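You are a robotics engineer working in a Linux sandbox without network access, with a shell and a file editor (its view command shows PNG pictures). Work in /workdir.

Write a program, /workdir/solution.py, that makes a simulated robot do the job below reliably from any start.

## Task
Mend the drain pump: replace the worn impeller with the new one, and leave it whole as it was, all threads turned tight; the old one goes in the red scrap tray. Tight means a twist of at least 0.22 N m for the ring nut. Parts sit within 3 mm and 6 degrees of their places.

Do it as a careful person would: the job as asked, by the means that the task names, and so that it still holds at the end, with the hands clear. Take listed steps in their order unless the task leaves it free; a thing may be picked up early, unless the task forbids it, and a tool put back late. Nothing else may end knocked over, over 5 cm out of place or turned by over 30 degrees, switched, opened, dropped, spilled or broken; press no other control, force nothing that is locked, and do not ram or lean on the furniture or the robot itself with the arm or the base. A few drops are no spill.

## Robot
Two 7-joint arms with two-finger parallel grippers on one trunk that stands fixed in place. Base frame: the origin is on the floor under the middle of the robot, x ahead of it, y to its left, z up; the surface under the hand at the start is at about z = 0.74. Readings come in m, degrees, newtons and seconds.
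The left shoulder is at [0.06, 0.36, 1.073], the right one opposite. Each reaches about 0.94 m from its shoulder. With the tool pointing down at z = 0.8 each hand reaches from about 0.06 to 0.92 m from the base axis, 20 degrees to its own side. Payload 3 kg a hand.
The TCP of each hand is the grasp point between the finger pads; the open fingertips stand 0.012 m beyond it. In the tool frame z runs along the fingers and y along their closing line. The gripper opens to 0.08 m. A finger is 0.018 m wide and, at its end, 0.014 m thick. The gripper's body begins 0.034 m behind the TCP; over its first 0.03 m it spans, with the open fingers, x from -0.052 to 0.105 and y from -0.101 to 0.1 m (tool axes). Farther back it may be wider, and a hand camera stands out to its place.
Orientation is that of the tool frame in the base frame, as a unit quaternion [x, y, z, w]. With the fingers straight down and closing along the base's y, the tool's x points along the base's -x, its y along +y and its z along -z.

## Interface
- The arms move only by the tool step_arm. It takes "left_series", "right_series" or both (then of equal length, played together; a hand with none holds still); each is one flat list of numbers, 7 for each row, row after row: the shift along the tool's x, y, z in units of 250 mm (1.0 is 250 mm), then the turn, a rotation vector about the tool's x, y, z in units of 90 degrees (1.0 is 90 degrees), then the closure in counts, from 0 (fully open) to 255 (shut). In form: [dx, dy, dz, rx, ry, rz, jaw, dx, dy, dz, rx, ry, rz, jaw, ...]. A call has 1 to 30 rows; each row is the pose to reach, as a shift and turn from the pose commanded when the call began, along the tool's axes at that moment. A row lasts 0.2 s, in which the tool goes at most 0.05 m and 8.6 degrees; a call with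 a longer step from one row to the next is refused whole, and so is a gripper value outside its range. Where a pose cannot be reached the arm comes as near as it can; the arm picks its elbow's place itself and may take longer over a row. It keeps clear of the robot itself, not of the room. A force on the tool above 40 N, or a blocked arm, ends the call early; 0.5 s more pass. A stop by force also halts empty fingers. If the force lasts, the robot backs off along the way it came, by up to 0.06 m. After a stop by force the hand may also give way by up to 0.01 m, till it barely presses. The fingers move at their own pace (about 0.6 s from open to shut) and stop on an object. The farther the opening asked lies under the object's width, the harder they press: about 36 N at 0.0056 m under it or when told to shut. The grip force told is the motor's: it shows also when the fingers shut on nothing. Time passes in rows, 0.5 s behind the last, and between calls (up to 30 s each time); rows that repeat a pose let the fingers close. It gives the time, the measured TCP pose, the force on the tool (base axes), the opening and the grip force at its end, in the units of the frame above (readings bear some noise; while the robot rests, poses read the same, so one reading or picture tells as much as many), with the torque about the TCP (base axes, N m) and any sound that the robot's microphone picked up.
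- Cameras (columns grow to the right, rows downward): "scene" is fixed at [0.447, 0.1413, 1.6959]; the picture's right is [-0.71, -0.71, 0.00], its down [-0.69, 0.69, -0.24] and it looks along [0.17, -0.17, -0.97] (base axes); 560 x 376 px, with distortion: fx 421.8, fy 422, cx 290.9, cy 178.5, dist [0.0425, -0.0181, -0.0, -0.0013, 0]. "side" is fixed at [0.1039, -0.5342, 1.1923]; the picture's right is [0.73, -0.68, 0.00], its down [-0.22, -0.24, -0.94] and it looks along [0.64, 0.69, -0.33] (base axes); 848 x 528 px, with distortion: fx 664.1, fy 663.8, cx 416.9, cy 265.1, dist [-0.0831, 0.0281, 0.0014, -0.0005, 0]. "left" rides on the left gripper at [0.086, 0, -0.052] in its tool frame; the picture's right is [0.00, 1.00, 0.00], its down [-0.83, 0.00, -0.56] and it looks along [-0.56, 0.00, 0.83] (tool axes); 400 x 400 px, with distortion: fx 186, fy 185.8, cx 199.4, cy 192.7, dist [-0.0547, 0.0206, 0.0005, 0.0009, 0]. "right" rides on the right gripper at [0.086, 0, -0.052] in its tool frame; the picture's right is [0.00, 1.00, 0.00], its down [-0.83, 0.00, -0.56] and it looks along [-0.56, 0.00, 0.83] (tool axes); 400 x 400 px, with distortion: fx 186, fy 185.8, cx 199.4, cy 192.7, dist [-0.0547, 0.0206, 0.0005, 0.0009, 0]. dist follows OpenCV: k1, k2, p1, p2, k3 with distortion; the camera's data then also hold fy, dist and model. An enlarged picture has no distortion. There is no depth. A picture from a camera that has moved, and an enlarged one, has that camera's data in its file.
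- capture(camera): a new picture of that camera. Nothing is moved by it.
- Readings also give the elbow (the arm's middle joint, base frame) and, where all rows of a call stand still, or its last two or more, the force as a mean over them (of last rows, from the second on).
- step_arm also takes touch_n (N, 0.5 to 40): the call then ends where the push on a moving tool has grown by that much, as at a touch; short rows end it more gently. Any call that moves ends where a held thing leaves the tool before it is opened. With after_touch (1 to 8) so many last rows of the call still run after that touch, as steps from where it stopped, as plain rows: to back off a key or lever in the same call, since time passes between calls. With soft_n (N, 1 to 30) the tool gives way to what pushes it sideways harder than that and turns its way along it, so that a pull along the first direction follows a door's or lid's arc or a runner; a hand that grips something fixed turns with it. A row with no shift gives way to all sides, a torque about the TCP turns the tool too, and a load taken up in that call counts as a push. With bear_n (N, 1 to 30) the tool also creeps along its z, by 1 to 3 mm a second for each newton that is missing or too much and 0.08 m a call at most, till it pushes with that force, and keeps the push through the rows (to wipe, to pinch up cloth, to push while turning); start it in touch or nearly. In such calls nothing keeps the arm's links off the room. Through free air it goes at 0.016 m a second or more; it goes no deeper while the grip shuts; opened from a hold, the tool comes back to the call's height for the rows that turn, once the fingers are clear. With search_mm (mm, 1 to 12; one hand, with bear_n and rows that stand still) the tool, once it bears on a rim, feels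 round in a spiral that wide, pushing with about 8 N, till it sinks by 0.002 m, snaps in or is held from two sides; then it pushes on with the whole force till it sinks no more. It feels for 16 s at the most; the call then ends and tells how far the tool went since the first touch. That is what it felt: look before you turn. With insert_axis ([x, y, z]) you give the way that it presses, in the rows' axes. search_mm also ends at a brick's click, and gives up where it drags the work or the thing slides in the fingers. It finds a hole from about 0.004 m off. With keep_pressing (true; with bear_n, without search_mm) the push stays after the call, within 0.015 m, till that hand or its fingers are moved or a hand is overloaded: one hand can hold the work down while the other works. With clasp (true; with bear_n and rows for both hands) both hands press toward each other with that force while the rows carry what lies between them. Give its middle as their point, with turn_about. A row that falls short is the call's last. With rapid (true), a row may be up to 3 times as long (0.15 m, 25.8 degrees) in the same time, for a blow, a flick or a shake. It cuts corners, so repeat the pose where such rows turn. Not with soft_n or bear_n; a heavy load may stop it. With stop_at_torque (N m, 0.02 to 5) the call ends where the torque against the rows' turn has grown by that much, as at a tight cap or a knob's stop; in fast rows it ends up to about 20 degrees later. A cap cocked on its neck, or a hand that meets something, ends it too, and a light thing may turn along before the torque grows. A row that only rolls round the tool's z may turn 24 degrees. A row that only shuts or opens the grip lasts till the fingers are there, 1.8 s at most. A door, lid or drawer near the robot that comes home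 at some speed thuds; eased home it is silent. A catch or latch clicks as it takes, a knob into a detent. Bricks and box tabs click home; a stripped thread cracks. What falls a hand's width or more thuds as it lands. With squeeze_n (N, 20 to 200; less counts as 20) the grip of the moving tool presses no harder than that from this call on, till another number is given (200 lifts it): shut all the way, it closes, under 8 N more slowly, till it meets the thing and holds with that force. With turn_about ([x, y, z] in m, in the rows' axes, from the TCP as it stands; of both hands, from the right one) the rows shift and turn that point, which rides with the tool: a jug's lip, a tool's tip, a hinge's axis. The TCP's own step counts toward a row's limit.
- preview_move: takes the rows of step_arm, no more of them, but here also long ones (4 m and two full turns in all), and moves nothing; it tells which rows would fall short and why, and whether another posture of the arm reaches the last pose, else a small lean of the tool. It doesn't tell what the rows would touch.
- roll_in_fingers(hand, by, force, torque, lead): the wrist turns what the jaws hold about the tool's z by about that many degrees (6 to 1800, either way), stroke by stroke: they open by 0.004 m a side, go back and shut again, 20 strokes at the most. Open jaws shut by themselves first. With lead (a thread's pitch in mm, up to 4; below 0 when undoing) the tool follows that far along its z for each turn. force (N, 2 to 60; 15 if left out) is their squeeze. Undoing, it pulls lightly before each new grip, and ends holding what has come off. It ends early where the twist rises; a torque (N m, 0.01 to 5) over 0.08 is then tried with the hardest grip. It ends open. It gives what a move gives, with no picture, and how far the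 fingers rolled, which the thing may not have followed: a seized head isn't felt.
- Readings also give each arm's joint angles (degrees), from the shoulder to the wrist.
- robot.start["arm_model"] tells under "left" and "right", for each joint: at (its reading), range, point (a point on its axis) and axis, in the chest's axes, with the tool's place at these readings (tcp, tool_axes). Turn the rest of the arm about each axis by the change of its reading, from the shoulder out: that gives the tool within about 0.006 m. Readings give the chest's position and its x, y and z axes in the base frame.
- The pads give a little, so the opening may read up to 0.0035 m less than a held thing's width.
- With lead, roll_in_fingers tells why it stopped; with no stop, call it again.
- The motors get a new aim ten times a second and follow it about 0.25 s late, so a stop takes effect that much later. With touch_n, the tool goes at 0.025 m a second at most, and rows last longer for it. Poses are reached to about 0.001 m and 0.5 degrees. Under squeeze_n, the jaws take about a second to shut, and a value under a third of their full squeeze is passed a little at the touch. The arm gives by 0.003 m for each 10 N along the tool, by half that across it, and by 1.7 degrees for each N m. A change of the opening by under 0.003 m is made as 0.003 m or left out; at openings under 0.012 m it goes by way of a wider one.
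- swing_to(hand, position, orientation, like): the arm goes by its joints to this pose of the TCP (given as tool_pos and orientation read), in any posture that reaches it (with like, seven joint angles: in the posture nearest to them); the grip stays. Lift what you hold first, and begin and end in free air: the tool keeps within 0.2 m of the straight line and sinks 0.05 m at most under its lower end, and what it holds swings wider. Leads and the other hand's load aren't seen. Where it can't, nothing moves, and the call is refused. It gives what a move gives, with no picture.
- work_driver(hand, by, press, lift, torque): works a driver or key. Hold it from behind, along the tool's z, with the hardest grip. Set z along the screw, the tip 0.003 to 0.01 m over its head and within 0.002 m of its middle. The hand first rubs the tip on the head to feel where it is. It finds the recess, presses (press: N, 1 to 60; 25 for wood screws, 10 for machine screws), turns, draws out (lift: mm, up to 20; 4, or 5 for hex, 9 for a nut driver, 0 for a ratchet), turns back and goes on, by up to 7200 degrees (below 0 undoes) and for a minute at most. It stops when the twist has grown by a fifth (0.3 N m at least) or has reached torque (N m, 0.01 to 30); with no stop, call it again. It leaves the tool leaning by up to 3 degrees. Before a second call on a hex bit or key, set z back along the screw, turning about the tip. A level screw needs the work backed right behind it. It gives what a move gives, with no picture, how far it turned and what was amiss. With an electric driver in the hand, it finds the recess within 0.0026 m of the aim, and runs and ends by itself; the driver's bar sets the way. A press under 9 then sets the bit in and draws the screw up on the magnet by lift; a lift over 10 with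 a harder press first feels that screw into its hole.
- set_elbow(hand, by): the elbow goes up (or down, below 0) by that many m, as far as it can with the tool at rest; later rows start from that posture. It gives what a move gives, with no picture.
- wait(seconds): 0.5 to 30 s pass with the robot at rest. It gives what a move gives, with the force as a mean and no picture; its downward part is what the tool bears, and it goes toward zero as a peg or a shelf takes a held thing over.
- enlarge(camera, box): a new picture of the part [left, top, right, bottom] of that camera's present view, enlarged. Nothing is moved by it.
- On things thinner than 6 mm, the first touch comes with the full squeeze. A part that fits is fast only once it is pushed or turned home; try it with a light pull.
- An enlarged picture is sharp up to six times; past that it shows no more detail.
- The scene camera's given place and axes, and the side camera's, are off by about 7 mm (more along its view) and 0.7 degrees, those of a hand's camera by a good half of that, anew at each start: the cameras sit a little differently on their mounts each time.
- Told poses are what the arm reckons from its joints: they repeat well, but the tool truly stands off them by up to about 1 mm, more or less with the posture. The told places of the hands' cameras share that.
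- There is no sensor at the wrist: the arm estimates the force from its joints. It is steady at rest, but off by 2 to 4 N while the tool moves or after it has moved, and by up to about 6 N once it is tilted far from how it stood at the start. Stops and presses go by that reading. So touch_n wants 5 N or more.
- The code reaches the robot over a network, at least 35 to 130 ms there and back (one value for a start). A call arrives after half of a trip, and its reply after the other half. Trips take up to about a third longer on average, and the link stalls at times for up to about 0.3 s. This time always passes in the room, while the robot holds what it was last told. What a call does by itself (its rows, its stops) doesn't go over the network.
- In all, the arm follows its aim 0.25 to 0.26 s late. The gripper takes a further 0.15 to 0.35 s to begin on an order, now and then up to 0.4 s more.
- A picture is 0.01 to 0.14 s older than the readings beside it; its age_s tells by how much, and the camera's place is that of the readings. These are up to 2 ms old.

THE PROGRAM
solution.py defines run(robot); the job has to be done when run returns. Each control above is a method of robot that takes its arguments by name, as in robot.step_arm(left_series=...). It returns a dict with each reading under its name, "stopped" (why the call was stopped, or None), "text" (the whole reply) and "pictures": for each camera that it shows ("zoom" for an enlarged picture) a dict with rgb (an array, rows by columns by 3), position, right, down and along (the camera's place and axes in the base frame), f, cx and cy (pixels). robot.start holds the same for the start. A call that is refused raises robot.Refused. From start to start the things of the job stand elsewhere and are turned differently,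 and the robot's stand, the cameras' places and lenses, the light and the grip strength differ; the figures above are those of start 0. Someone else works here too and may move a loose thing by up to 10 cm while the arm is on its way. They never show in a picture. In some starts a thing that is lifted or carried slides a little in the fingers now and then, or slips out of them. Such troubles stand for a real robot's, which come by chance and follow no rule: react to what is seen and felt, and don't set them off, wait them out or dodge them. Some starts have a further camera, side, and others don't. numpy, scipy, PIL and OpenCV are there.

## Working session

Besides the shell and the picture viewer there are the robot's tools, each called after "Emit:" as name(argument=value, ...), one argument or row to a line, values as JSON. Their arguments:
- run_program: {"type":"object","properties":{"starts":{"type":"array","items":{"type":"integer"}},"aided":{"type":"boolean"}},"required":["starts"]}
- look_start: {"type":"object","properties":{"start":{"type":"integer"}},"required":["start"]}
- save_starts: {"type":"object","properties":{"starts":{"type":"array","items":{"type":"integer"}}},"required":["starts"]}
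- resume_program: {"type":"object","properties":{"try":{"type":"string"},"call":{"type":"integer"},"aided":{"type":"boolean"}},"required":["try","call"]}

Start 0 reads:
t: 0.0
left_tool_pos: [0.4725, 0.2261, 1.0325]
left_orientation: [0.0, 1.0, 0.0, 0.0]
left_wrist_force: [0.0, 0.0, 0.0]
left_ft_torque: [0.0, 0.0, 0.0]
left_grip_width: 0.08
left_finger_force: 0.0
left_joint angles: [10.0, -17.1, 7.8, 143.1, 2.8, 53.9, 15.8]
left_elbow: [0.0431, 0.3521, 1.3988]
right_tool_pos: [0.6448, -0.2496, 1.0465]
right_orientation: [0.0, 1.0, 0.0, 0.0]
right_wrist_force: [0.0, 0.0, 0.0]
right_ft_torque: [0.0, 0.0, 0.0]
right_grip_width: 0.08
right_finger_force: 0.0
right_joint angles: [4.8, 9.3, 6.2, 110.4, -1.1, 60.4, 11.4]
right_elbow: [0.1908, -0.34, 1.3719]
chest position: [-0.0, -0.0, 1.0729]
chest axes: [[1.0, 0.0, 0.0], [0.0, 1.0, 0.0], [0.0, 0.0, 1.0]]
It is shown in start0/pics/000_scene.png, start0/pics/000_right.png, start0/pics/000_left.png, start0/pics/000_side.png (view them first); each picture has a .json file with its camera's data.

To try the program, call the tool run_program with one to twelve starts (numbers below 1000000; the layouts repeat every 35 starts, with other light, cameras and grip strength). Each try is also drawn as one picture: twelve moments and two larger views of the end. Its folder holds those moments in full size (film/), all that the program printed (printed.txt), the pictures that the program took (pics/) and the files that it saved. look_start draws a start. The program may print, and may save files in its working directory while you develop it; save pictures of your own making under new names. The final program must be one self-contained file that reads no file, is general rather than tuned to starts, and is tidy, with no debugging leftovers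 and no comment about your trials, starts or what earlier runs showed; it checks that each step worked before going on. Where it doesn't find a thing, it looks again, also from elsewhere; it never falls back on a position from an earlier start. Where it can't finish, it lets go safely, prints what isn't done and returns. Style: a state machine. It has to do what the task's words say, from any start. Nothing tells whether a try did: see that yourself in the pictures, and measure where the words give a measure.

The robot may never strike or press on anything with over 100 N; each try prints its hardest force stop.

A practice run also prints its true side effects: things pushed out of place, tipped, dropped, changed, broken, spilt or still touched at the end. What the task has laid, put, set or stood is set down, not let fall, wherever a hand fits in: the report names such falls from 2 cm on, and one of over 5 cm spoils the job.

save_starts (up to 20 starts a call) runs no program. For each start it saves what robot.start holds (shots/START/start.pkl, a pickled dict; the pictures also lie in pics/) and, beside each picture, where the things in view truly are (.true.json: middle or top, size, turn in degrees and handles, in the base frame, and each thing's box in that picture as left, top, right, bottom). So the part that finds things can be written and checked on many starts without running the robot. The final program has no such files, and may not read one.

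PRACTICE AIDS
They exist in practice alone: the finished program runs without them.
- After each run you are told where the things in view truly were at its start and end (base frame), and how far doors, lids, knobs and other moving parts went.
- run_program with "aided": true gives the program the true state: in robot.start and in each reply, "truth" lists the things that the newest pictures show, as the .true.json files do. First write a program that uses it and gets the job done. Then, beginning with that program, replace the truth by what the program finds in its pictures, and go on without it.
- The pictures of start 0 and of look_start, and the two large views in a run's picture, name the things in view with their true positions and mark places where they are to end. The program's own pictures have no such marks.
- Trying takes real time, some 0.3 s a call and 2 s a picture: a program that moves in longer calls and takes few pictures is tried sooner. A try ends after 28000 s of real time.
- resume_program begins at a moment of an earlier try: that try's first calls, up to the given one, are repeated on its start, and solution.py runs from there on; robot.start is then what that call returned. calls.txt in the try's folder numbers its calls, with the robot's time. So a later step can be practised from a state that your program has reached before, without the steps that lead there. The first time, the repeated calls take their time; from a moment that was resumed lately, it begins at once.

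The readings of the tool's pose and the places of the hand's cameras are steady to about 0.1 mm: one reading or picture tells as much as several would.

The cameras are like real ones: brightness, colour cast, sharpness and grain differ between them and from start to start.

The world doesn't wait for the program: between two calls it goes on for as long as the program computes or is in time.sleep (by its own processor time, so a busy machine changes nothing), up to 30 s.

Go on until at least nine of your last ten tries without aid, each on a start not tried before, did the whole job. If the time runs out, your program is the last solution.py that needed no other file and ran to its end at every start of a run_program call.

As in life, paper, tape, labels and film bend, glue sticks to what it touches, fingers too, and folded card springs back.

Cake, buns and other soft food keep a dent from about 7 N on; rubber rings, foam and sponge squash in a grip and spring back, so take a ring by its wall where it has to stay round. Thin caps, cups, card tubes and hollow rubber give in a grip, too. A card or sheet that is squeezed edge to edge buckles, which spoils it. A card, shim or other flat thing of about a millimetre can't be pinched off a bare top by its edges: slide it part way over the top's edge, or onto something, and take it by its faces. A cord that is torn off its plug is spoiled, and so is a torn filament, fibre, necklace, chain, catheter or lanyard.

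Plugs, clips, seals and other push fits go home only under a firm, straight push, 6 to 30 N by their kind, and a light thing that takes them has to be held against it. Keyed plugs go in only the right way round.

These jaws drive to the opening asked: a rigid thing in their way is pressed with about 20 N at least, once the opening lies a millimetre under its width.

```bash
cd /workdir && ls -laR . | head -60 && cat start0/pics/*.json | head -150; nproc; free -g; python3 -c "import cv2,scipy,numpy,sys;print(cv2.__version__,scipy.__version__,numpy.__version__,sys.version)"
```

```text
.:
total 16
drwxr-xr-x  4 agent agent 4096 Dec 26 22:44 .
drwxr-xr-x 22 root  root  4096 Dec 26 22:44 ..
drwxr-xr-x  2 agent agent 4096 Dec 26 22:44 pics
drwxr-xr-x  3 agent agent 4096 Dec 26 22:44 start0

./pics:
total 8
drwxr-xr-x 2 agent agent 4096 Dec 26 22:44 .
drwxr-xr-x 4 agent agent 4096 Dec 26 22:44 ..

./start0:
total 12
drwxr-xr-x 3 agent agent 4096 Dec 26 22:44 .
drwxr-xr-x 4 agent agent 4096 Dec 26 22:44 ..
drwxr-xr-x 2 agent agent 4096 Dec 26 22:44 pics

./start0/pics:
total 1300
drwxr-xr-x 2 agent agent   4096 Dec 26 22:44 .
drwxr-xr-x 3 agent agent   4096 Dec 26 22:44 ..
-rw-r--r-- 1 agent agent    274 Jan  1  1970 000_left.json
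-rw-r--r-- 1 agent agent 221503 Jan  1  1970 000_left.png
-rw-r--r-- 1 agent agent    275 Jan  1  1970 000_right.json
-rw-r--r-- 1 agent agent 196944 Jan  1  1970 000_right.png
-rw-r--r-- 1 agent agent    275 Jan  1  1970 000_scene.json
-rw-r--r-- 1 agent agent 295562 Jan  1  1970 000_scene.png
-rw-r--r-- 1 agent agent    277 Jan  1  1970 000_side.json
-rw-r--r-- 1 agent agent 577888 Jan  1  1970 000_side.png
{"position": [0.3856, 0.2259, 1.0854], "right": [0.0006, 1.0, -0.0012], "down": [0.8267, 0.0002, 0.5626], "along": [0.5626, -0.0013, -0.8267], "f": 186.0, "cx": 199.4, "cy": 192.7, "fy": 185.8, "dist": [-0.0547, 0.0206, 0.0005, 0.0009, 0], "model": "radial", "age_s": 0.031}{"position": [0.5585, -0.2506, 1.0983], "right": [-0.0002, 1.0, -0.0009], "down": [0.8267, 0.0006, 0.5627], "along": [0.5627, -0.0005, -0.8267], "f": 186.0, "cx": 199.4, "cy": 192.7, "fy": 185.8, "dist": [-0.0547, 0.0206, 0.0005, 0.0009, 0], "model": "radial", "age_s": 0.03}{"position": [0.447, 0.1413, 1.6959], "right": [-0.7076, -0.7066, 0.0], "down": [-0.6853, 0.6863, -0.2436], "along": [0.1721, -0.1724, -0.9699], "f": 421.8, "cx": 290.9, "cy": 178.5, "fy": 422.0, "dist": [0.0425, -0.0181, -0.0, -0.0013, 0], "model": "radial", "age_s": 0.058}{"position": [0.1039, -0.5342, 1.1923], "right": [0.7318, -0.6815, 0.0], "down": [-0.2244, -0.2409, -0.9443], "along": [0.6435, 0.691, -0.3292], "f": 664.1, "cx": 416.9, "cy": 265.1, "fy": 663.8, "dist": [-0.0831, 0.0281, 0.0014, -0.0005, 0], "model": "radial", "age_s": 0.097}2
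               total        used        free      shared  buff/cache   available
Mem:               3           0           3           0           0           3
Swap:              0           0           0
4.12.0 1.16.1 2.3.5 3.13.15 (main, Aug  5 2026, 12:25:43) [GCC 15.3.0]
```

View /workdir/start0/pics/000_scene.png

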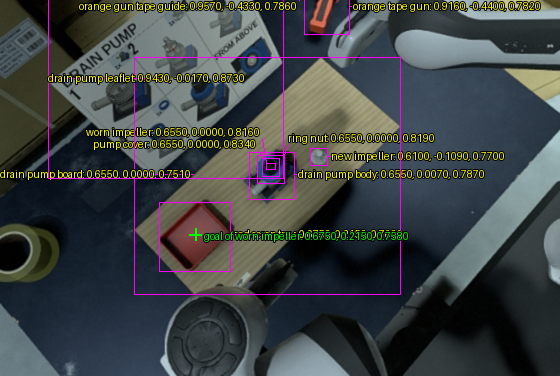

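View /workdir/start0/pics/000_side.png

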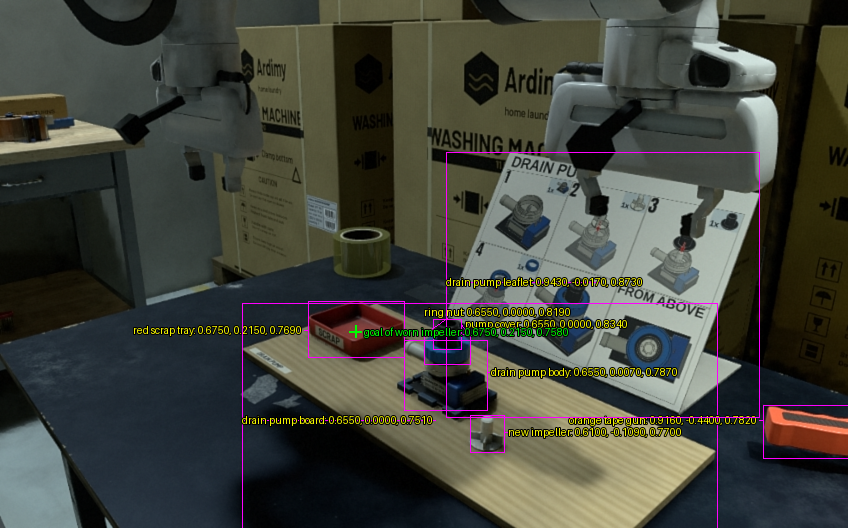

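View /workdir/start0/pics/000_left.png

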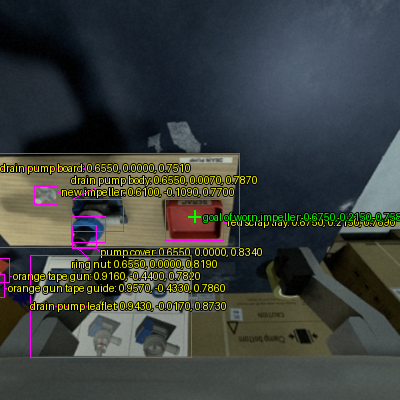

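View /workdir/start0/pics/000_right.png

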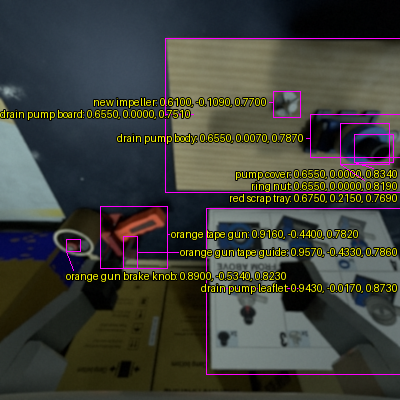

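Emit:
save_starts(
  starts=[0,1,2,3,4,5,6,7,8,9,10,11,12,13,14,15,16,17,18,19],
)

```text
shots/0: start.pkl, pics/000_scene.true.json, pics/000_right.true.json, pics/000_left.true.json, pics/000_side.true.json
shots/1: start.pkl, pics/000_scene.true.json, pics/000_right.true.json, pics/000_left.true.json, pics/000_side.true.json
shots/2: start.pkl, pics/000_scene.true.json, pics/000_right.true.json, pics/000_left.true.json, pics/000_side.true.json
shots/3: start.pkl, pics/000_scene.true.json, pics/000_right.true.json, pics/000_left.true.json, pics/000_side.true.json
shots/4: start.pkl, pics/000_scene.true.json, pics/000_right.true.json, pics/000_left.true.json, pics/000_side.true.json
shots/5: start.pkl, pics/000_scene.true.json, pics/000_right.true.json, pics/000_left.true.json, pics/000_side.true.json
shots/6: start.pkl, pics/000_scene.true.json, pics/000_right.true.json, pics/000_left.true.json, pics/000_side.true.json
shots/7: start.pkl, pics/000_scene.true.json, pics/000_right.true.json, pics/000_left.true.json, pics/000_side.true.json
shots/8: start.pkl, pics/000_scene.true.json, pics/000_right.true.json, pics/000_left.true.json, pics/000_side.true.json
shots/9: start.pkl, pics/000_scene.true.json, pics/000_right.true.json, pics/000_left.true.json, pics/000_side.true.json
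shots/10: start.pkl, pics/000_scene.true.json, pics/000_right.true.json, pics/000_left.true.json, pics/000_side.true.json
shots/11: start.pkl, pics/000_scene.true.json, pics/000_right.true.json, pics/000_left.true.json, pics/000_side.true.json
shots/12: start.pkl, pics/000_scene.true.json, pics/000_right.true.json, pics/000_left.true.json, pics/000_side.true.json
shots/13: start.pkl, pics/000_scene.true.json, pics/000_right.true.json, pics/000_left.true.json, pics/000_side.true.json
shots/14: start.pkl, pics/000_scene.true.json, pics/000_right.true.json, pics/000_left.true.json, pics/000_side.true.json
shots/15: start.pkl, pics/000_scene.true.json, pics/000_right.true.json, pics/000_left.true.json, pics/000_side.true.json
shots/16: start.pkl, pics/000_scene.true.json, pics/000_right.true.json, pics/000_left.true.json, pics/000_side.true.json
shots/17: start.pkl, pics/000_scene.true.json, pics/000_right.true.json, pics/000_left.true.json, pics/000_side.true.json
shots/18: start.pkl, pics/000_scene.true.json, pics/000_right.true.json, pics/000_left.true.json, pics/000_side.true.json
shots/19: start.pkl, pics/000_scene.true.json, pics/000_right.true.json, pics/000_left.true.json, pics/000_side.true.json
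```

Emit:
save_starts(
  starts=[20,21,22,23,24,25,26,27,28,29,30,31,32,33,34],
)

```text
shots/20: start.pkl, pics/000_scene.true.json, pics/000_right.true.json, pics/000_left.true.json, pics/000_side.true.json
shots/21: start.pkl, pics/000_scene.true.json, pics/000_right.true.json, pics/000_left.true.json, pics/000_side.true.json
shots/22: start.pkl, pics/000_scene.true.json, pics/000_right.true.json, pics/000_left.true.json, pics/000_side.true.json
shots/23: start.pkl, pics/000_scene.true.json, pics/000_right.true.json, pics/000_left.true.json, pics/000_side.true.json
shots/24: start.pkl, pics/000_scene.true.json, pics/000_right.true.json, pics/000_left.true.json, pics/000_side.true.json
shots/25: start.pkl, pics/000_scene.true.json, pics/000_right.true.json, pics/000_left.true.json, pics/000_side.true.json
shots/26: start.pkl, pics/000_scene.true.json, pics/000_right.true.json, pics/000_left.true.json, pics/000_side.true.json
shots/27: start.pkl, pics/000_scene.true.json, pics/000_right.true.json, pics/000_left.true.json, pics/000_side.true.json
shots/28: start.pkl, pics/000_scene.true.json, pics/000_right.true.json, pics/000_left.true.json, pics/000_side.true.json
shots/29: start.pkl, pics/000_scene.true.json, pics/000_right.true.json, pics/000_left.true.json, pics/000_side.true.json
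shots/30: start.pkl, pics/000_scene.true.json, pics/000_right.true.json, pics/000_left.true.json, pics/000_side.true.json
shots/31: start.pkl, pics/000_scene.true.json, pics/000_right.true.json, pics/000_left.true.json, pics/000_side.true.json
shots/32: start.pkl, pics/000_scene.true.json, pics/000_right.true.json, pics/000_left.true.json, pics/000_side.true.json
shots/33: start.pkl, pics/000_scene.true.json, pics/000_right.true.json, pics/000_left.true.json, pics/000_side.true.json
shots/34: start.pkl, pics/000_scene.true.json, pics/000_right.true.json, pics/000_left.true.json, pics/000_side.true.json
```

```bash
cd /workdir && ls shots/0 shots/0/pics && cat shots/0/pics/000_scene.true.json && python3 -c "
import pickle,pprint
s=pickle.load(open('shots/0/start.pkl','rb'))
for k,v in s.items():
    if k=='pictures':
        for c,p in v.items(): print(c,{a:(b.shape if hasattr(b,'shape') and a=='rgb' else b) for a,b in p.items()})
    else: print(k,':',v)
"
```

```text
shots/0:
pics
start.pkl

shots/0/pics:
000_left.json
000_left.png
000_left.true.json
000_right.json
000_right.png
000_right.true.json
000_scene.json
000_scene.png
000_scene.true.json
000_side.json
000_side.png
000_side.true.json
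{"time_s": 0.0, "things": [{"name": "new impeller", "centre": [0.61, -0.109, 0.77], "size": [0.038, 0.038, 0.032], "yaw": 31.0, "tilt": 0, "foot_top_z": [0.754, 0.786], "box": [310, 148, 327, 165]}, {"name": "pump cover", "centre": [0.655, 0.0, 0.834], "size": [0.05, 0.05, 0.04], "yaw": -90.0, "tilt": 0, "foot_top_z": [0.814, 0.854], "box": [262, 158, 279, 176]}, {"name": "ring nut", "centre": [0.655, 0.0, 0.819], "size": [0.059, 0.059, 0.015], "yaw": -90.0, "tilt": 0, "foot_top_z": [0.812, 0.827], "box": [257, 155, 284, 183]}, {"name": "worn impeller", "centre": [0.655, 0.0, 0.816], "size": [0.038, 0.038, 0.032], "yaw": -90.0, "tilt": 0, "foot_top_z": [0.8, 0.832], "box": [266, 163, 275, 169]}, {"name": "pump scrap", "top": [0.675, 0.215, 0.758], "size": [0.114, 0.094], "yaw": -90.0}, {"name": "red scrap tray", "centre": [0.675, 0.215, 0.769], "size": [0.12, 0.1, 0.03], "yaw": -90.0, "tilt": 0, "foot_top_z": [0.754, 0.784], "box": [159, 202, 230, 271]}, {"name": "drain pump body", "centre": [0.655, 0.007, 0.787], "size": [0.113, 0.06, 0.066], "yaw": -90.0, "tilt": 0, "foot_top_z": [0.754, 0.82], "box": [249, 152, 294, 199]}, {"name": "drain pump board", "centre": [0.655, 0.0, 0.751], "size": [0.6, 0.26, 0.023], "yaw": -90.0, "tilt": 0, "foot_top_z": [0.74, 0.763], "box": [134, 57, 400, 294]}, {"name": "orange tape gun", "centre": [0.916, -0.44, 0.782], "size": [0.164, 0.241, 0.084], "yaw": 8.0, "tilt": 0, "foot_top_z": [0.74, 0.825], "box": [304, -21, 349, 34]}, {"name": "drain pump leaflet", "centre": [0.943, -0.017, 0.873], "size": [0.42, 0.193, 0.265], "yaw": -91.0, "tilt": 0, "foot_top_z": [0.74, 1.005], "box": [48, -23, 283, 178]}, {"name": "orange gun brake knob", "centre": [0.89, -0.534, 0.823], "handles": [[0.89, -0.534, 0.824]], "moves": "turns", "axis": [0.0,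 0.0, -1.0], "pivot": [0.89, -0.534, 0.74], "now": 0.0, "shut_open": [0.0, 180.0]}, {"name": "orange gun tape guide", "centre": [0.957, -0.433, 0.786], "handles": [[0.947, -0.412, 0.808]], "moves": "turns", "axis": [0.0, 0.0, 1.0], "pivot": [0.941, -0.43, 0.78], "now": -0.2, "shut_open": [0.0, 38.0], "box": [303, -21, 314, -11]}]}stopped : None
text : t: 0.0
left_tool_pos: [0.4725, 0.2261, 1.0325]
left_orientation: [0.0, 1.0, 0.0, 0.0]
left_wrist_force: [0.0, 0.0, 0.0]
left_ft_torque: [0.0, 0.0, 0.0]
left_grip_width: 0.08
left_finger_force: 0.0
left_joint angles: [10.0, -17.1, 7.8, 143.1, 2.8, 53.9, 15.8]
left_elbow: [0.0431, 0.3521, 1.3988]
right_tool_pos: [0.6448, -0.2496, 1.0465]
right_orientation: [0.0, 1.0, 0.0, 0.0]
right_wrist_force: [0.0, 0.0, 0.0]
right_ft_torque: [0.0, 0.0, 0.0]
right_grip_width: 0.08
right_finger_force: 0.0
right_joint angles: [4.8, 9.3, 6.2, 110.4, -1.1, 60.4, 11.4]
right_elbow: [0.1908, -0.34, 1.3719]
chest position: [-0.0, -0.0, 1.0729]
chest axes: [[1.0, 0.0, 0.0], [0.0, 1.0, 0.0], [0.0, 0.0, 1.0]]
t : 0.0
left_tool_pos : [0.4725, 0.2261, 1.0325]
left_orientation : [0.0, 1.0, 0.0, 0.0]
left_wrist_force : [0.0, 0.0, 0.0]
left_ft_torque : [0.0, 0.0, 0.0]
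left_grip_width : 0.08
left_finger_force : 0.0
left_joint angles : [10.0, -17.1, 7.8, 143.1, 2.8, 53.9, 15.8]
left_elbow : [0.0431, 0.3521, 1.3988]
right_tool_pos : [0.6448, -0.2496, 1.0465]
right_orientation : [0.0, 1.0, 0.0, 0.0]
right_wrist_force : [0.0, 0.0, 0.0]
right_ft_torque : [0.0, 0.0, 0.0]
right_grip_width : 0.08
right_finger_force : 0.0
right_joint angles : [4.8, 9.3, 6.2, 110.4, -1.1, 60.4, 11.4]
right_elbow : [0.1908, -0.34, 1.3719]
chest position : [-0.0, -0.0, 1.0729]
chest axes : [[1.0, 0.0, 0.0], [0.0, 1.0, 0.0], [0.0, 0.0, 1.0]]
scene {'position': array([0.447 , 0.1413, 1.6959]), 'right': array([-0.7076, -0.7066,  0.    ]), 'down': array([-0.6853,  0.6863, -0.2436]), 'along': array([ 0.1721, -0.1724, -0.9699]), 'f': 421.8, 'cx': 290.9, 'cy': 178.5, 'fy': 422.0, 'dist': array([ 0.0425, -0.0181, -0.    , -0.0013,  0.    ]), 'model': 'radial', 'age_s': 0.058, 'rgb': (376, 560, 3)}
right {'position': array([ 0.5585, -0.2506,  1.0983]), 'right': array([-2.e-04,  1.e+00, -9.e-04]), 'down': array([8.267e-01, 6.000e-04, 5.627e-01]), 'along': array([ 5.627e-01, -5.000e-04, -8.267e-01]), 'f': 186.0, 'cx': 199.4, 'cy': 192.7, 'fy': 185.8, 'dist': array([-0.0547,  0.0206,  0.0005,  0.0009,  0.    ]), 'model': 'radial', 'age_s': 0.03, 'rgb': (400, 400, 3)}
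left {'position': array([0.3856, 0.2259, 1.0854]), 'right': array([ 6.0e-04,  1.0e+00, -1.2e-03]), 'down': array([8.267e-01, 2.000e-04, 5.626e-01]), 'along': array([ 0.5626, -0.0013, -0.8267]), 'f': 186.0, 'cx': 199.4, 'cy': 192.7, 'fy': 185.8, 'dist': array([-0.0547,  0.0206,  0.0005,  0.0009,  0.    ]), 'model': 'radial', 'age_s': 0.031, 'rgb': (400, 400, 3)}
side {'position': array([ 0.1039, -0.5342,  1.1923]), 'right': array([ 0.7318, -0.6815,  0.    ]), 'down': array([-0.2244, -0.2409, -0.9443]), 'along': array([ 0.6435,  0.691 , -0.3292]), 'f': 664.1, 'cx': 416.9, 'cy': 265.1, 'fy': 663.8, 'dist': array([-0.0831,  0.0281,  0.0014, -0.0005,  0.    ]), 'model': 'radial', 'age_s': 0.097, 'rgb': (528, 848, 3)}
arm_model : {'left': {'at': [10.02, -17.13, 7.79, 143.08, 2.84, 53.92, 15.78], 'range': [[-164.0, 164.0], [-99.0, 99.0], [-164.0, 164.0], [6.0, 174.0], [-164.0, 164.0], [-33.0, 179.0], [-209.0, 119.0]], 'point': [[0.06, 0.36, 0.0], [0.06, 0.36, 0.0], [-0.0316, 0.3762, 0.302], [0.0433, 0.3516, 0.3261], [0.3876, 0.2499, 0.1666], [0.3876, 0.2499, 0.1666], [0.4723, 0.226, 0.0596]], 'axis': [[0.0, 0.0, -1.0], [0.174, 0.9847, 0.0], [0.29, -0.0512, -0.9557], [0.2999, 0.9531, 0.0399], [-0.7778, 0.2201, 0.5887], [0.2722, 0.9622, -0.0001], [-0.0002, 0.0002, 1.0]], 'slides': [False, False, False, False, False, False, False], 'tcp': [0.4723, 0.226, -0.0404], 'tool_axes': [[-1.0, 0.0003, -0.0002], [0.0003, 1.0, -0.0002], [0.0002, -0.0002, -1.0]]}, 'right': {'at': [4.81, 9.32, 6.18, 110.36, -1.14, 60.36, 11.43], 'range': [[-164.0, 164.0], [-99.0, 99.0], [-164.0, 164.0], [6.0, 174.0], [-164.0, 164.0], [-33.0, 179.0], [-209.0, 119.0]], 'point': [[0.06, -0.36, 0.0], [0.06, -0.36, 0.0], [0.111, -0.3557, 0.3118], [0.1909, -0.3401, 0.2985], [0.5583, -0.2672, 0.1804], [0.5583, -0.2672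, 0.1804], [0.6446, -0.2497, 0.0735]], 'axis': [[0.0, 0.0, 1.0], [-0.0838, 0.9965, 0.0], [0.1614, 0.0136, 0.9868], [-0.1891, 0.9818, 0.0174], [0.8519, 0.1729, -0.4943], [-0.1988, 0.98, 0.0001], [0.0002, 0.0001, -1.0]], 'slides': [False, False, False, False, False, False, False], 'tcp': [0.6446, -0.2497, -0.0265], 'tool_axes': [[-1.0, -0.0006, -0.0002], [-0.0006, 1.0, 0.0001], [0.0002, 0.0001, -1.0]]}}
```

```bash
cd /workdir && cat > tab.py <<'E'
import json,pickle,glob
for s in range(35):
    T={}
    for f in glob.glob(f'shots/{s}/pics/*.true.json'):
        for t in json.load(open(f))['things']: T[t['name']]=t
    st=pickle.load(open(f'shots/{s}/start.pkl','rb'))
    print(s,list(st['pictures']), st['left_tool_pos'],st['right_tool_pos'],st['chest position'], st['pictures']['scene']['position'], st['pictures']['scene']['rgb'].shape)
    for n in ['new impeller','pump cover','ring nut','worn impeller','red scrap tray','drain pump body','drain pump board','drain pump leaflet']:
        t=T.get(n)
        if t: print('    ',n,t['centre'],t['size'],t['yaw'],t['foot_top_z'])
    print('     others',[(n,t.get('centre')) for n,t in T.items() if n not in ['new impeller','pump cover','ring nut','worn impeller','red scrap tray','drain pump body','drain pump board','drain pump leaflet','pump scrap'] and 'moves' not in t])
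E
python3 tab.py | head -125
```

```text
0 ['scene', 'right', 'left', 'side'] [0.4725, 0.2261, 1.0325] [0.6448, -0.2496, 1.0465] [-0.0, -0.0, 1.0729] [0.447  0.1413 1.6959] (376, 560, 3)
     new impeller [0.61, -0.109, 0.77] [0.038, 0.038, 0.032] 31.0 [0.754, 0.786]
     pump cover [0.655, 0.0, 0.834] [0.05, 0.05, 0.04] -90.0 [0.814, 0.854]
     ring nut [0.655, 0.0, 0.819] [0.059, 0.059, 0.015] -90.0 [0.812, 0.827]
     worn impeller [0.655, 0.0, 0.816] [0.038, 0.038, 0.032] -90.0 [0.8, 0.832]
     red scrap tray [0.675, 0.215, 0.769] [0.12, 0.1, 0.03] -90.0 [0.754, 0.784]
     drain pump body [0.655, 0.007, 0.787] [0.113, 0.06, 0.066] -90.0 [0.754, 0.82]
     drain pump board [0.655, 0.0, 0.751] [0.6, 0.26, 0.023] -90.0 [0.74, 0.763]
     drain pump leaflet [0.943, -0.017, 0.873] [0.42, 0.193, 0.265] -91.0 [0.74, 1.005]
     others [('orange tape gun', [0.916, -0.44, 0.782])]
1 ['scene', 'right', 'left', 'side'] [0.5095, 0.2509, 1.0291] [0.5666, -0.2608, 1.072] [0.0001, 0.0, 1.0729] [ 0.4499 -0.0648  1.6686] (376, 560, 3)
     new impeller [0.831, 0.034, 0.77] [0.038, 0.038, 0.032] 9.0 [0.754, 0.786]
     pump cover [0.755, 0.0, 0.834] [0.05, 0.05, 0.04] -90.0 [0.814, 0.854]
     ring nut [0.755, 0.0, 0.819] [0.059, 0.059, 0.015] -90.0 [0.812, 0.827]
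     worn impeller [0.755, 0.0, 0.816] [0.038, 0.038, 0.032] -90.0 [0.8, 0.832]
     red scrap tray [0.775, 0.215, 0.769] [0.12, 0.1, 0.03] -90.0 [0.754, 0.784]
     drain pump body [0.755, 0.007, 0.787] [0.113, 0.06, 0.066] -90.0 [0.754, 0.82]
     others []
2 ['scene', 'right', 'left', 'side'] [0.6063, 0.1722, 1.0841] [0.5849, -0.3662, 1.0263] [0.0, 0.0, 1.0729] [ 0.6275 -0.2268  1.6991] (376, 560, 3)
     new impeller [0.731, -0.314, 0.77] [0.038, 0.038, 0.032] -34.0 [0.754, 0.786]
     pump cover [0.755, -0.1, 0.834] [0.05, 0.05, 0.04] -90.0 [0.814, 0.854]
     ring nut [0.755, -0.1, 0.819] [0.059, 0.059, 0.015] -90.0 [0.812, 0.827]
     worn impeller [0.755, -0.1, 0.816] [0.038, 0.038, 0.032] -90.0 [0.8, 0.832]
     red scrap tray [0.775, 0.115, 0.769] [0.12, 0.1, 0.03] -90.0 [0.754, 0.784]
     drain pump body [0.755, -0.093, 0.787] [0.113, 0.06, 0.066] -90.0 [0.754, 0.82]
     drain pump board [0.755, -0.1, 0.751] [0.6, 0.26, 0.023] -90.0 [0.74, 0.763]
     others []
3 ['scene', 'right', 'left', 'side'] [0.528, 0.0918, 1.0357] [0.4868, -0.3168, 1.0877] [-0.0, 0.0002, 1.073] [ 0.4467 -0.0255  1.6754] (376, 560, 3)
     new impeller [0.734, -0.3, 0.77] [0.038, 0.038, 0.032] -56.0 [0.754, 0.786]
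     pump cover [0.755, -0.15, 0.834] [0.05, 0.05, 0.04] -90.0 [0.814, 0.854]
     ring nut [0.755, -0.15, 0.819] [0.059, 0.059, 0.015] -90.0 [0.812, 0.827]
     worn impeller [0.755, -0.15, 0.816] [0.038, 0.038, 0.032] -90.0 [0.8, 0.832]
     red scrap tray [0.775, 0.065, 0.769] [0.12, 0.1, 0.03] -90.0 [0.754, 0.784]
     drain pump body [0.755, -0.143, 0.787] [0.113, 0.06, 0.066] -90.0 [0.754, 0.82]
     drain pump board [0.755, -0.15, 0.751] [0.6, 0.26, 0.023] -90.0 [0.74, 0.763]
     others []
4 ['scene', 'right', 'left', 'side'] [0.6097, 0.1536, 1.022] [0.4744, -0.2155, 1.0581] [0.0001, -0.0002, 1.0728] [ 0.5251 -0.265   1.6848] (376, 560, 3)
     new impeller [0.736, -0.274, 0.77] [0.038, 0.038, 0.032] 16.0 [0.754, 0.786]
     pump cover [0.755, -0.1, 0.834] [0.05, 0.05, 0.04] -90.0 [0.814, 0.854]
     ring nut [0.755, -0.1, 0.819] [0.059, 0.059, 0.015] -90.0 [0.812, 0.827]
     worn impeller [0.755, -0.1, 0.816] [0.038, 0.038, 0.032] -90.0 [0.8, 0.832]
     red scrap tray [0.775, 0.115, 0.769] [0.12, 0.1, 0.03] -90.0 [0.754, 0.784]
     drain pump body [0.755, -0.093, 0.787] [0.113, 0.06, 0.066] -90.0 [0.754, 0.82]
     drain pump board [0.755, -0.1, 0.751] [0.6, 0.26, 0.023] -90.0 [0.74, 0.763]
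     others []
5 ['scene', 'right', 'left', 'side'] [0.5267, 0.2132, 1.0088] [0.6193, -0.2428, 1.0291] [0.0, -0.0001, 1.0728] [ 0.4739 -0.1545  1.6461] (376, 560, 3)
     new impeller [0.75, -0.195, 0.77] [0.038, 0.038, 0.032] -125.0 [0.754, 0.786]
     pump cover [0.705, -0.05, 0.834] [0.05, 0.05, 0.04] -90.0 [0.814, 0.854]
     ring nut [0.705, -0.05, 0.819] [0.059, 0.059, 0.015] -90.0 [0.812, 0.827]
     worn impeller [0.705, -0.05, 0.816] [0.038, 0.038, 0.032] -90.0 [0.8, 0.832]
     red scrap tray [0.725, 0.165, 0.769] [0.12, 0.1, 0.03] -90.0 [0.754, 0.784]
     drain pump body [0.705, -0.043, 0.787] [0.113, 0.06, 0.066] -90.0 [0.754, 0.82]
     drain pump board [0.705, -0.05, 0.751] [0.6, 0.26, 0.023] -90.0 [0.74, 0.763]
     others [('orange tape gun', [0.941, -0.426, 0.782])]
6 ['scene', 'right', 'left', 'side'] [0.5451, 0.1259, 1.0359] [0.5425, -0.3872, 1.0169] [-0.0, -0.0001, 1.0731] [ 0.3625 -0.0094  1.7175] (376, 560, 3)
     new impeller [0.604, -0.283, 0.77] [0.038, 0.038, 0.032] 69.0 [0.754, 0.786]
     pump cover [0.655, -0.1, 0.834] [0.05, 0.05, 0.04] -90.0 [0.814, 0.854]
     ring nut [0.655, -0.1, 0.819] [0.059, 0.059, 0.015] -90.0 [0.812, 0.827]
     worn impeller [0.655, -0.1, 0.816] [0.038, 0.038, 0.032] -90.0 [0.8, 0.832]
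     red scrap tray [0.675, 0.115, 0.769] [0.12, 0.1, 0.03] -90.0 [0.754, 0.784]
     drain pump body [0.655, -0.093, 0.787] [0.113, 0.06, 0.066] -90.0 [0.754, 0.82]
     drain pump board [0.655, -0.1, 0.751] [0.6, 0.26, 0.023] -90.0 [0.74, 0.763]
     drain pump leaflet [0.909, -0.019, 0.873] [0.42, 0.193, 0.265] -92.0 [0.74, 1.005]
     others [('orange tape gun', [0.924, -0.496, 0.782]), ('empty tape core', [0.873, -0.579, 0.783])]
7 ['scene', 'right', 'left', 'side'] [0.581, 0.1953, 1.1102] [0.6177, -0.2865, 1.0934] [-0.0001, -0.0001, 1.0729] [ 0.5067 -0.1919  1.673 ] (376, 560, 3)
     new impeller [0.823, -0.217, 0.77] [0.038, 0.038, 0.032] -129.0 [0.754, 0.786]
     pump cover [0.805, -0.1, 0.834] [0.05, 0.05, 0.04] -90.0 [0.814, 0.854]
     ring nut [0.805, -0.1, 0.819] [0.059, 0.059, 0.015] -90.0 [0.812, 0.827]
     worn impeller [0.805, -0.1, 0.816] [0.038, 0.038, 0.032] -90.0 [0.8, 0.832]
     red scrap tray [0.825, 0.115, 0.769] [0.12, 0.1, 0.03] -90.0 [0.754, 0.784]
     drain pump body [0.805, -0.093, 0.787] [0.113, 0.06, 0.066] -90.0 [0.754, 0.82]
     drain pump board [0.805, -0.1, 0.751] [0.6, 0.26, 0.023] -90.0 [0.74, 0.763]
     others []
8 ['scene', 'right', 'left', 'side'] [0.6677, 0.1818, 1.0916] [0.5414, -0.2881, 1.0471] [0.0, -0.0001, 1.073] [ 0.4435 -0.1267  1.6583] (376, 560, 3)
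     new impeller [0.755, -0.184, 0.77] [0.038, 0.038, 0.032] -116.0 [0.754, 0.786]
     pump cover [0.705, -0.05, 0.834] [0.05, 0.05, 0.04] -90.0 [0.814, 0.854]
     ring nut [0.705, -0.05, 0.819] [0.059, 0.059, 0.015] -90.0 [0.812, 0.827]
     worn impeller [0.705, -0.05, 0.816] [0.038, 0.038, 0.032] -90.0 [0.8, 0.832]
     red scrap tray [0.725, 0.165, 0.769] [0.12, 0.1, 0.03] -90.0 [0.754, 0.784]
     drain pump body [0.705, -0.043, 0.787] [0.113, 0.06, 0.066] -90.0 [0.754, 0.82]
     drain pump board [0.705, -0.05, 0.751] [0.6, 0.26, 0.023] -90.0 [0.74, 0.763]
     others []
9 ['scene', 'right', 'left', 'side'] [0.6037, 0.3031, 1.0896] [0.6248, -0.1754, 1.063] [0.0, -0.0, 1.0728] [0.5224 0.0859 1.6904] (376, 560, 3)
     new impeller [0.692, -0.081, 0.77] [0.038, 0.038, 0.032] -99.0 [0.754, 0.786]
     pump cover [0.705, 0.05, 0.834] [0.05, 0.05, 0.04] -90.0 [0.814, 0.854]
     ring nut [0.705, 0.05, 0.819] [0.059, 0.059, 0.015] -90.0 [0.812, 0.827]
     worn impeller [0.705, 0.05, 0.816] [0.038, 0.038, 0.032] -90.0 [0.8, 0.832]
     red scrap tray [0.725, 0.265, 0.769] [0.12, 0.1, 0.03] -90.0 [0.754, 0.784]
     drain pump body [0.705, 0.057, 0.787] [0.113, 0.06, 0.066] -90.0 [0.754, 0.82]
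     drain pump board [0.705, 0.05, 0.751] [0.6, 0.26, 0.023] -90.0 [0.74, 0.763]
     others [('orange tape gun', [0.906, -0.405, 0.782])]
10 ['scene', 'right', 'left', 'side'] [0.6345, 0.1756, 1.0815] [0.4507, -0.2591, 1.0107] [-0.0001, 0.0, 1.073] [ 0.4976 -0.0436  1.6787] (376, 560, 3)
     new impeller [0.753, -0.289, 0.77] [0.038, 0.038, 0.032] -17.0 [0.754, 0.786]
     pump cover [0.755, -0.15, 0.834] [0.05, 0.05, 0.04] -90.0 [0.814, 0.854]
     ring nut [0.755, -0.15, 0.819] [0.059, 0.059, 0.015] -90.0 [0.812, 0.827]
     worn impeller [0.755, -0.15, 0.816] [0.038, 0.038, 0.032] -90.0 [0.8, 0.832]
     red scrap tray [0.775, 0.065, 0.769] [0.12, 0.1, 0.03] -90.0 [0.754, 0.784]
     drain pump body [0.755, -0.143, 0.787] [0.113, 0.06, 0.066] -90.0 [0.754, 0.82]
     drain pump board [0.755, -0.15, 0.751] [0.6, 0.26, 0.023] -90.0 [0.74, 0.763]
     others []
11 ['scene', 'right', 'left', 'side'] [0.5595, 0.1585, 1.0583] [0.5416, -0.3242, 1.0821] [0.0002, 0.0, 1.073] [ 0.5506 -0.0092  1.7199] (376, 560, 3)
     new impeller [0.799, -0.175, 0.77] [0.038, 0.038, 0.032] -61.0 [0.754, 0.786]
     pump cover [0.755, -0.05, 0.834] [0.05, 0.05, 0.04] -90.0 [0.814, 0.854]
     ring nut [0.755, -0.05, 0.819] [0.059, 0.059, 0.015] -90.0 [0.812, 0.827]
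     worn impeller [0.755, -0.05, 0.816] [0.038, 0.038, 0.032] -90.0 [0.8, 0.832]
     red scrap tray [0.775, 0.165, 0.769] [0.12, 0.1, 0.03] -90.0 [0.754, 0.784]
     drain pump body [0.755, -0.043, 0.787] [0.113, 0.06, 0.066] -90.0 [0.754, 0.82]
     drain pump board [0.755, -0.05, 0.751] [0.6, 0.26, 0.023] -90.0 [0.74, 0.763]
     others []
12 ['scene', 'right', 'left', 'side'] [0.5638, 0.1585, 1.0789] [0.4496, -0.2713, 1.03] [-0.0001, -0.0001, 1.0731] [ 0.4762 -0.0913  1.6802] (376, 560, 3)
     new impeller [0.778, -0.21, 0.77] [0.038, 0.038, 0.032] -114.0 [0.754, 0.786]
     pump cover [0.705, -0.1, 0.834] [0.05, 0.05, 0.04] -90.0 [0.814, 0.854]
     ring nut [0.705, -0.1, 0.819] [0.059, 0.059, 0.015] -90.0 [0.812, 0.827]
     worn impeller [0.705, -0.1, 0.816] [0.038, 0.038, 0.032] -90.0 [0.8, 0.832]
     red scrap tray [0.725, 0.115, 0.769] [0.12, 0.1, 0.03] -90.0 [0.754, 0.784]
     drain pump body [0.705, -0.093, 0.787] [0.113, 0.06, 0.066] -90.0 [0.754, 0.82]
     drain pump board [0.705, -0.1, 0.751] [0.6, 0.26, 0.023] -90.0 [0.74, 0.763]
     others []
13 ['scene', 'right', 'left', 'side'] [0.5777, 0.2238, 1.0261] [0.5886, -0.3408, 1.0569] [0.0, 0.0, 1.073] [ 0.2638 -0.2163  1.9752] (376, 560, 3)
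     new impeller [0.72, -0.194, 0.77] [0.038, 0.038, 0.032] -32.0 [0.754, 0.786]
     pump cover [0.705, -0.1, 0.834] [0.05, 0.05, 0.04] -90.0 [0.814, 0.854]
     ring nut [0.705, -0.1, 0.819] [0.059, 0.059, 0.015] -90.0 [0.812, 0.827]
     worn impeller [0.705, -0.1, 0.816] [0.038, 0.038, 0.032] -90.0 [0.8, 0.832]
     red scrap tray [0.725, 0.115, 0.769] [0.12, 0.1, 0.03] -90.0 [0.754, 0.784]
     drain pump body [0.705, -0.093, 0.787] [0.113, 0.06, 0.066] -90.0 [0.754, 0.82]Traceback (most recent call last):
  File "/workdir/tab.py", line 7, in <module>
    print(s,list(st['pictures']), st['left_tool_pos'],st['right_tool_pos'],st['chest position'], st['pictures']['scene']['position'], st['pictures']['scene']['rgb'].shape)
    ~~~~~^^^^^^^^^^^^^^^^^^^^^^^^^^^^^^^^^^^^^^^^^^^^^^^^^^^^^^^^^^^^^^^^^^^^^^^^^^^^^^^^^^^^^^^^^^^^^^^^^^^^^^^^^^^^^^^^^^^^^^^^^^^^^^^^^^^^^^^^^^^^^^^^^^^^^^^^^^^^^^^^^^
BrokenPipeError: [Errno 32] Broken pipe
```

```bash
cd /workdir && mkdir -p v && python3 -c "
from PIL import Image
for k in range(3):
    W=Image.new('RGB',(560*3,376*4))
    for i in range(12):
        s=k*12+i
        if s<35: W.paste(Image.open(f'shots/{s}/pics/000_scene.png').resize((560,376)),(560*(i%3),376*(i//3)))
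    W.save(f'v/scenes{k}.png')
"
```

```text
(no output)
```

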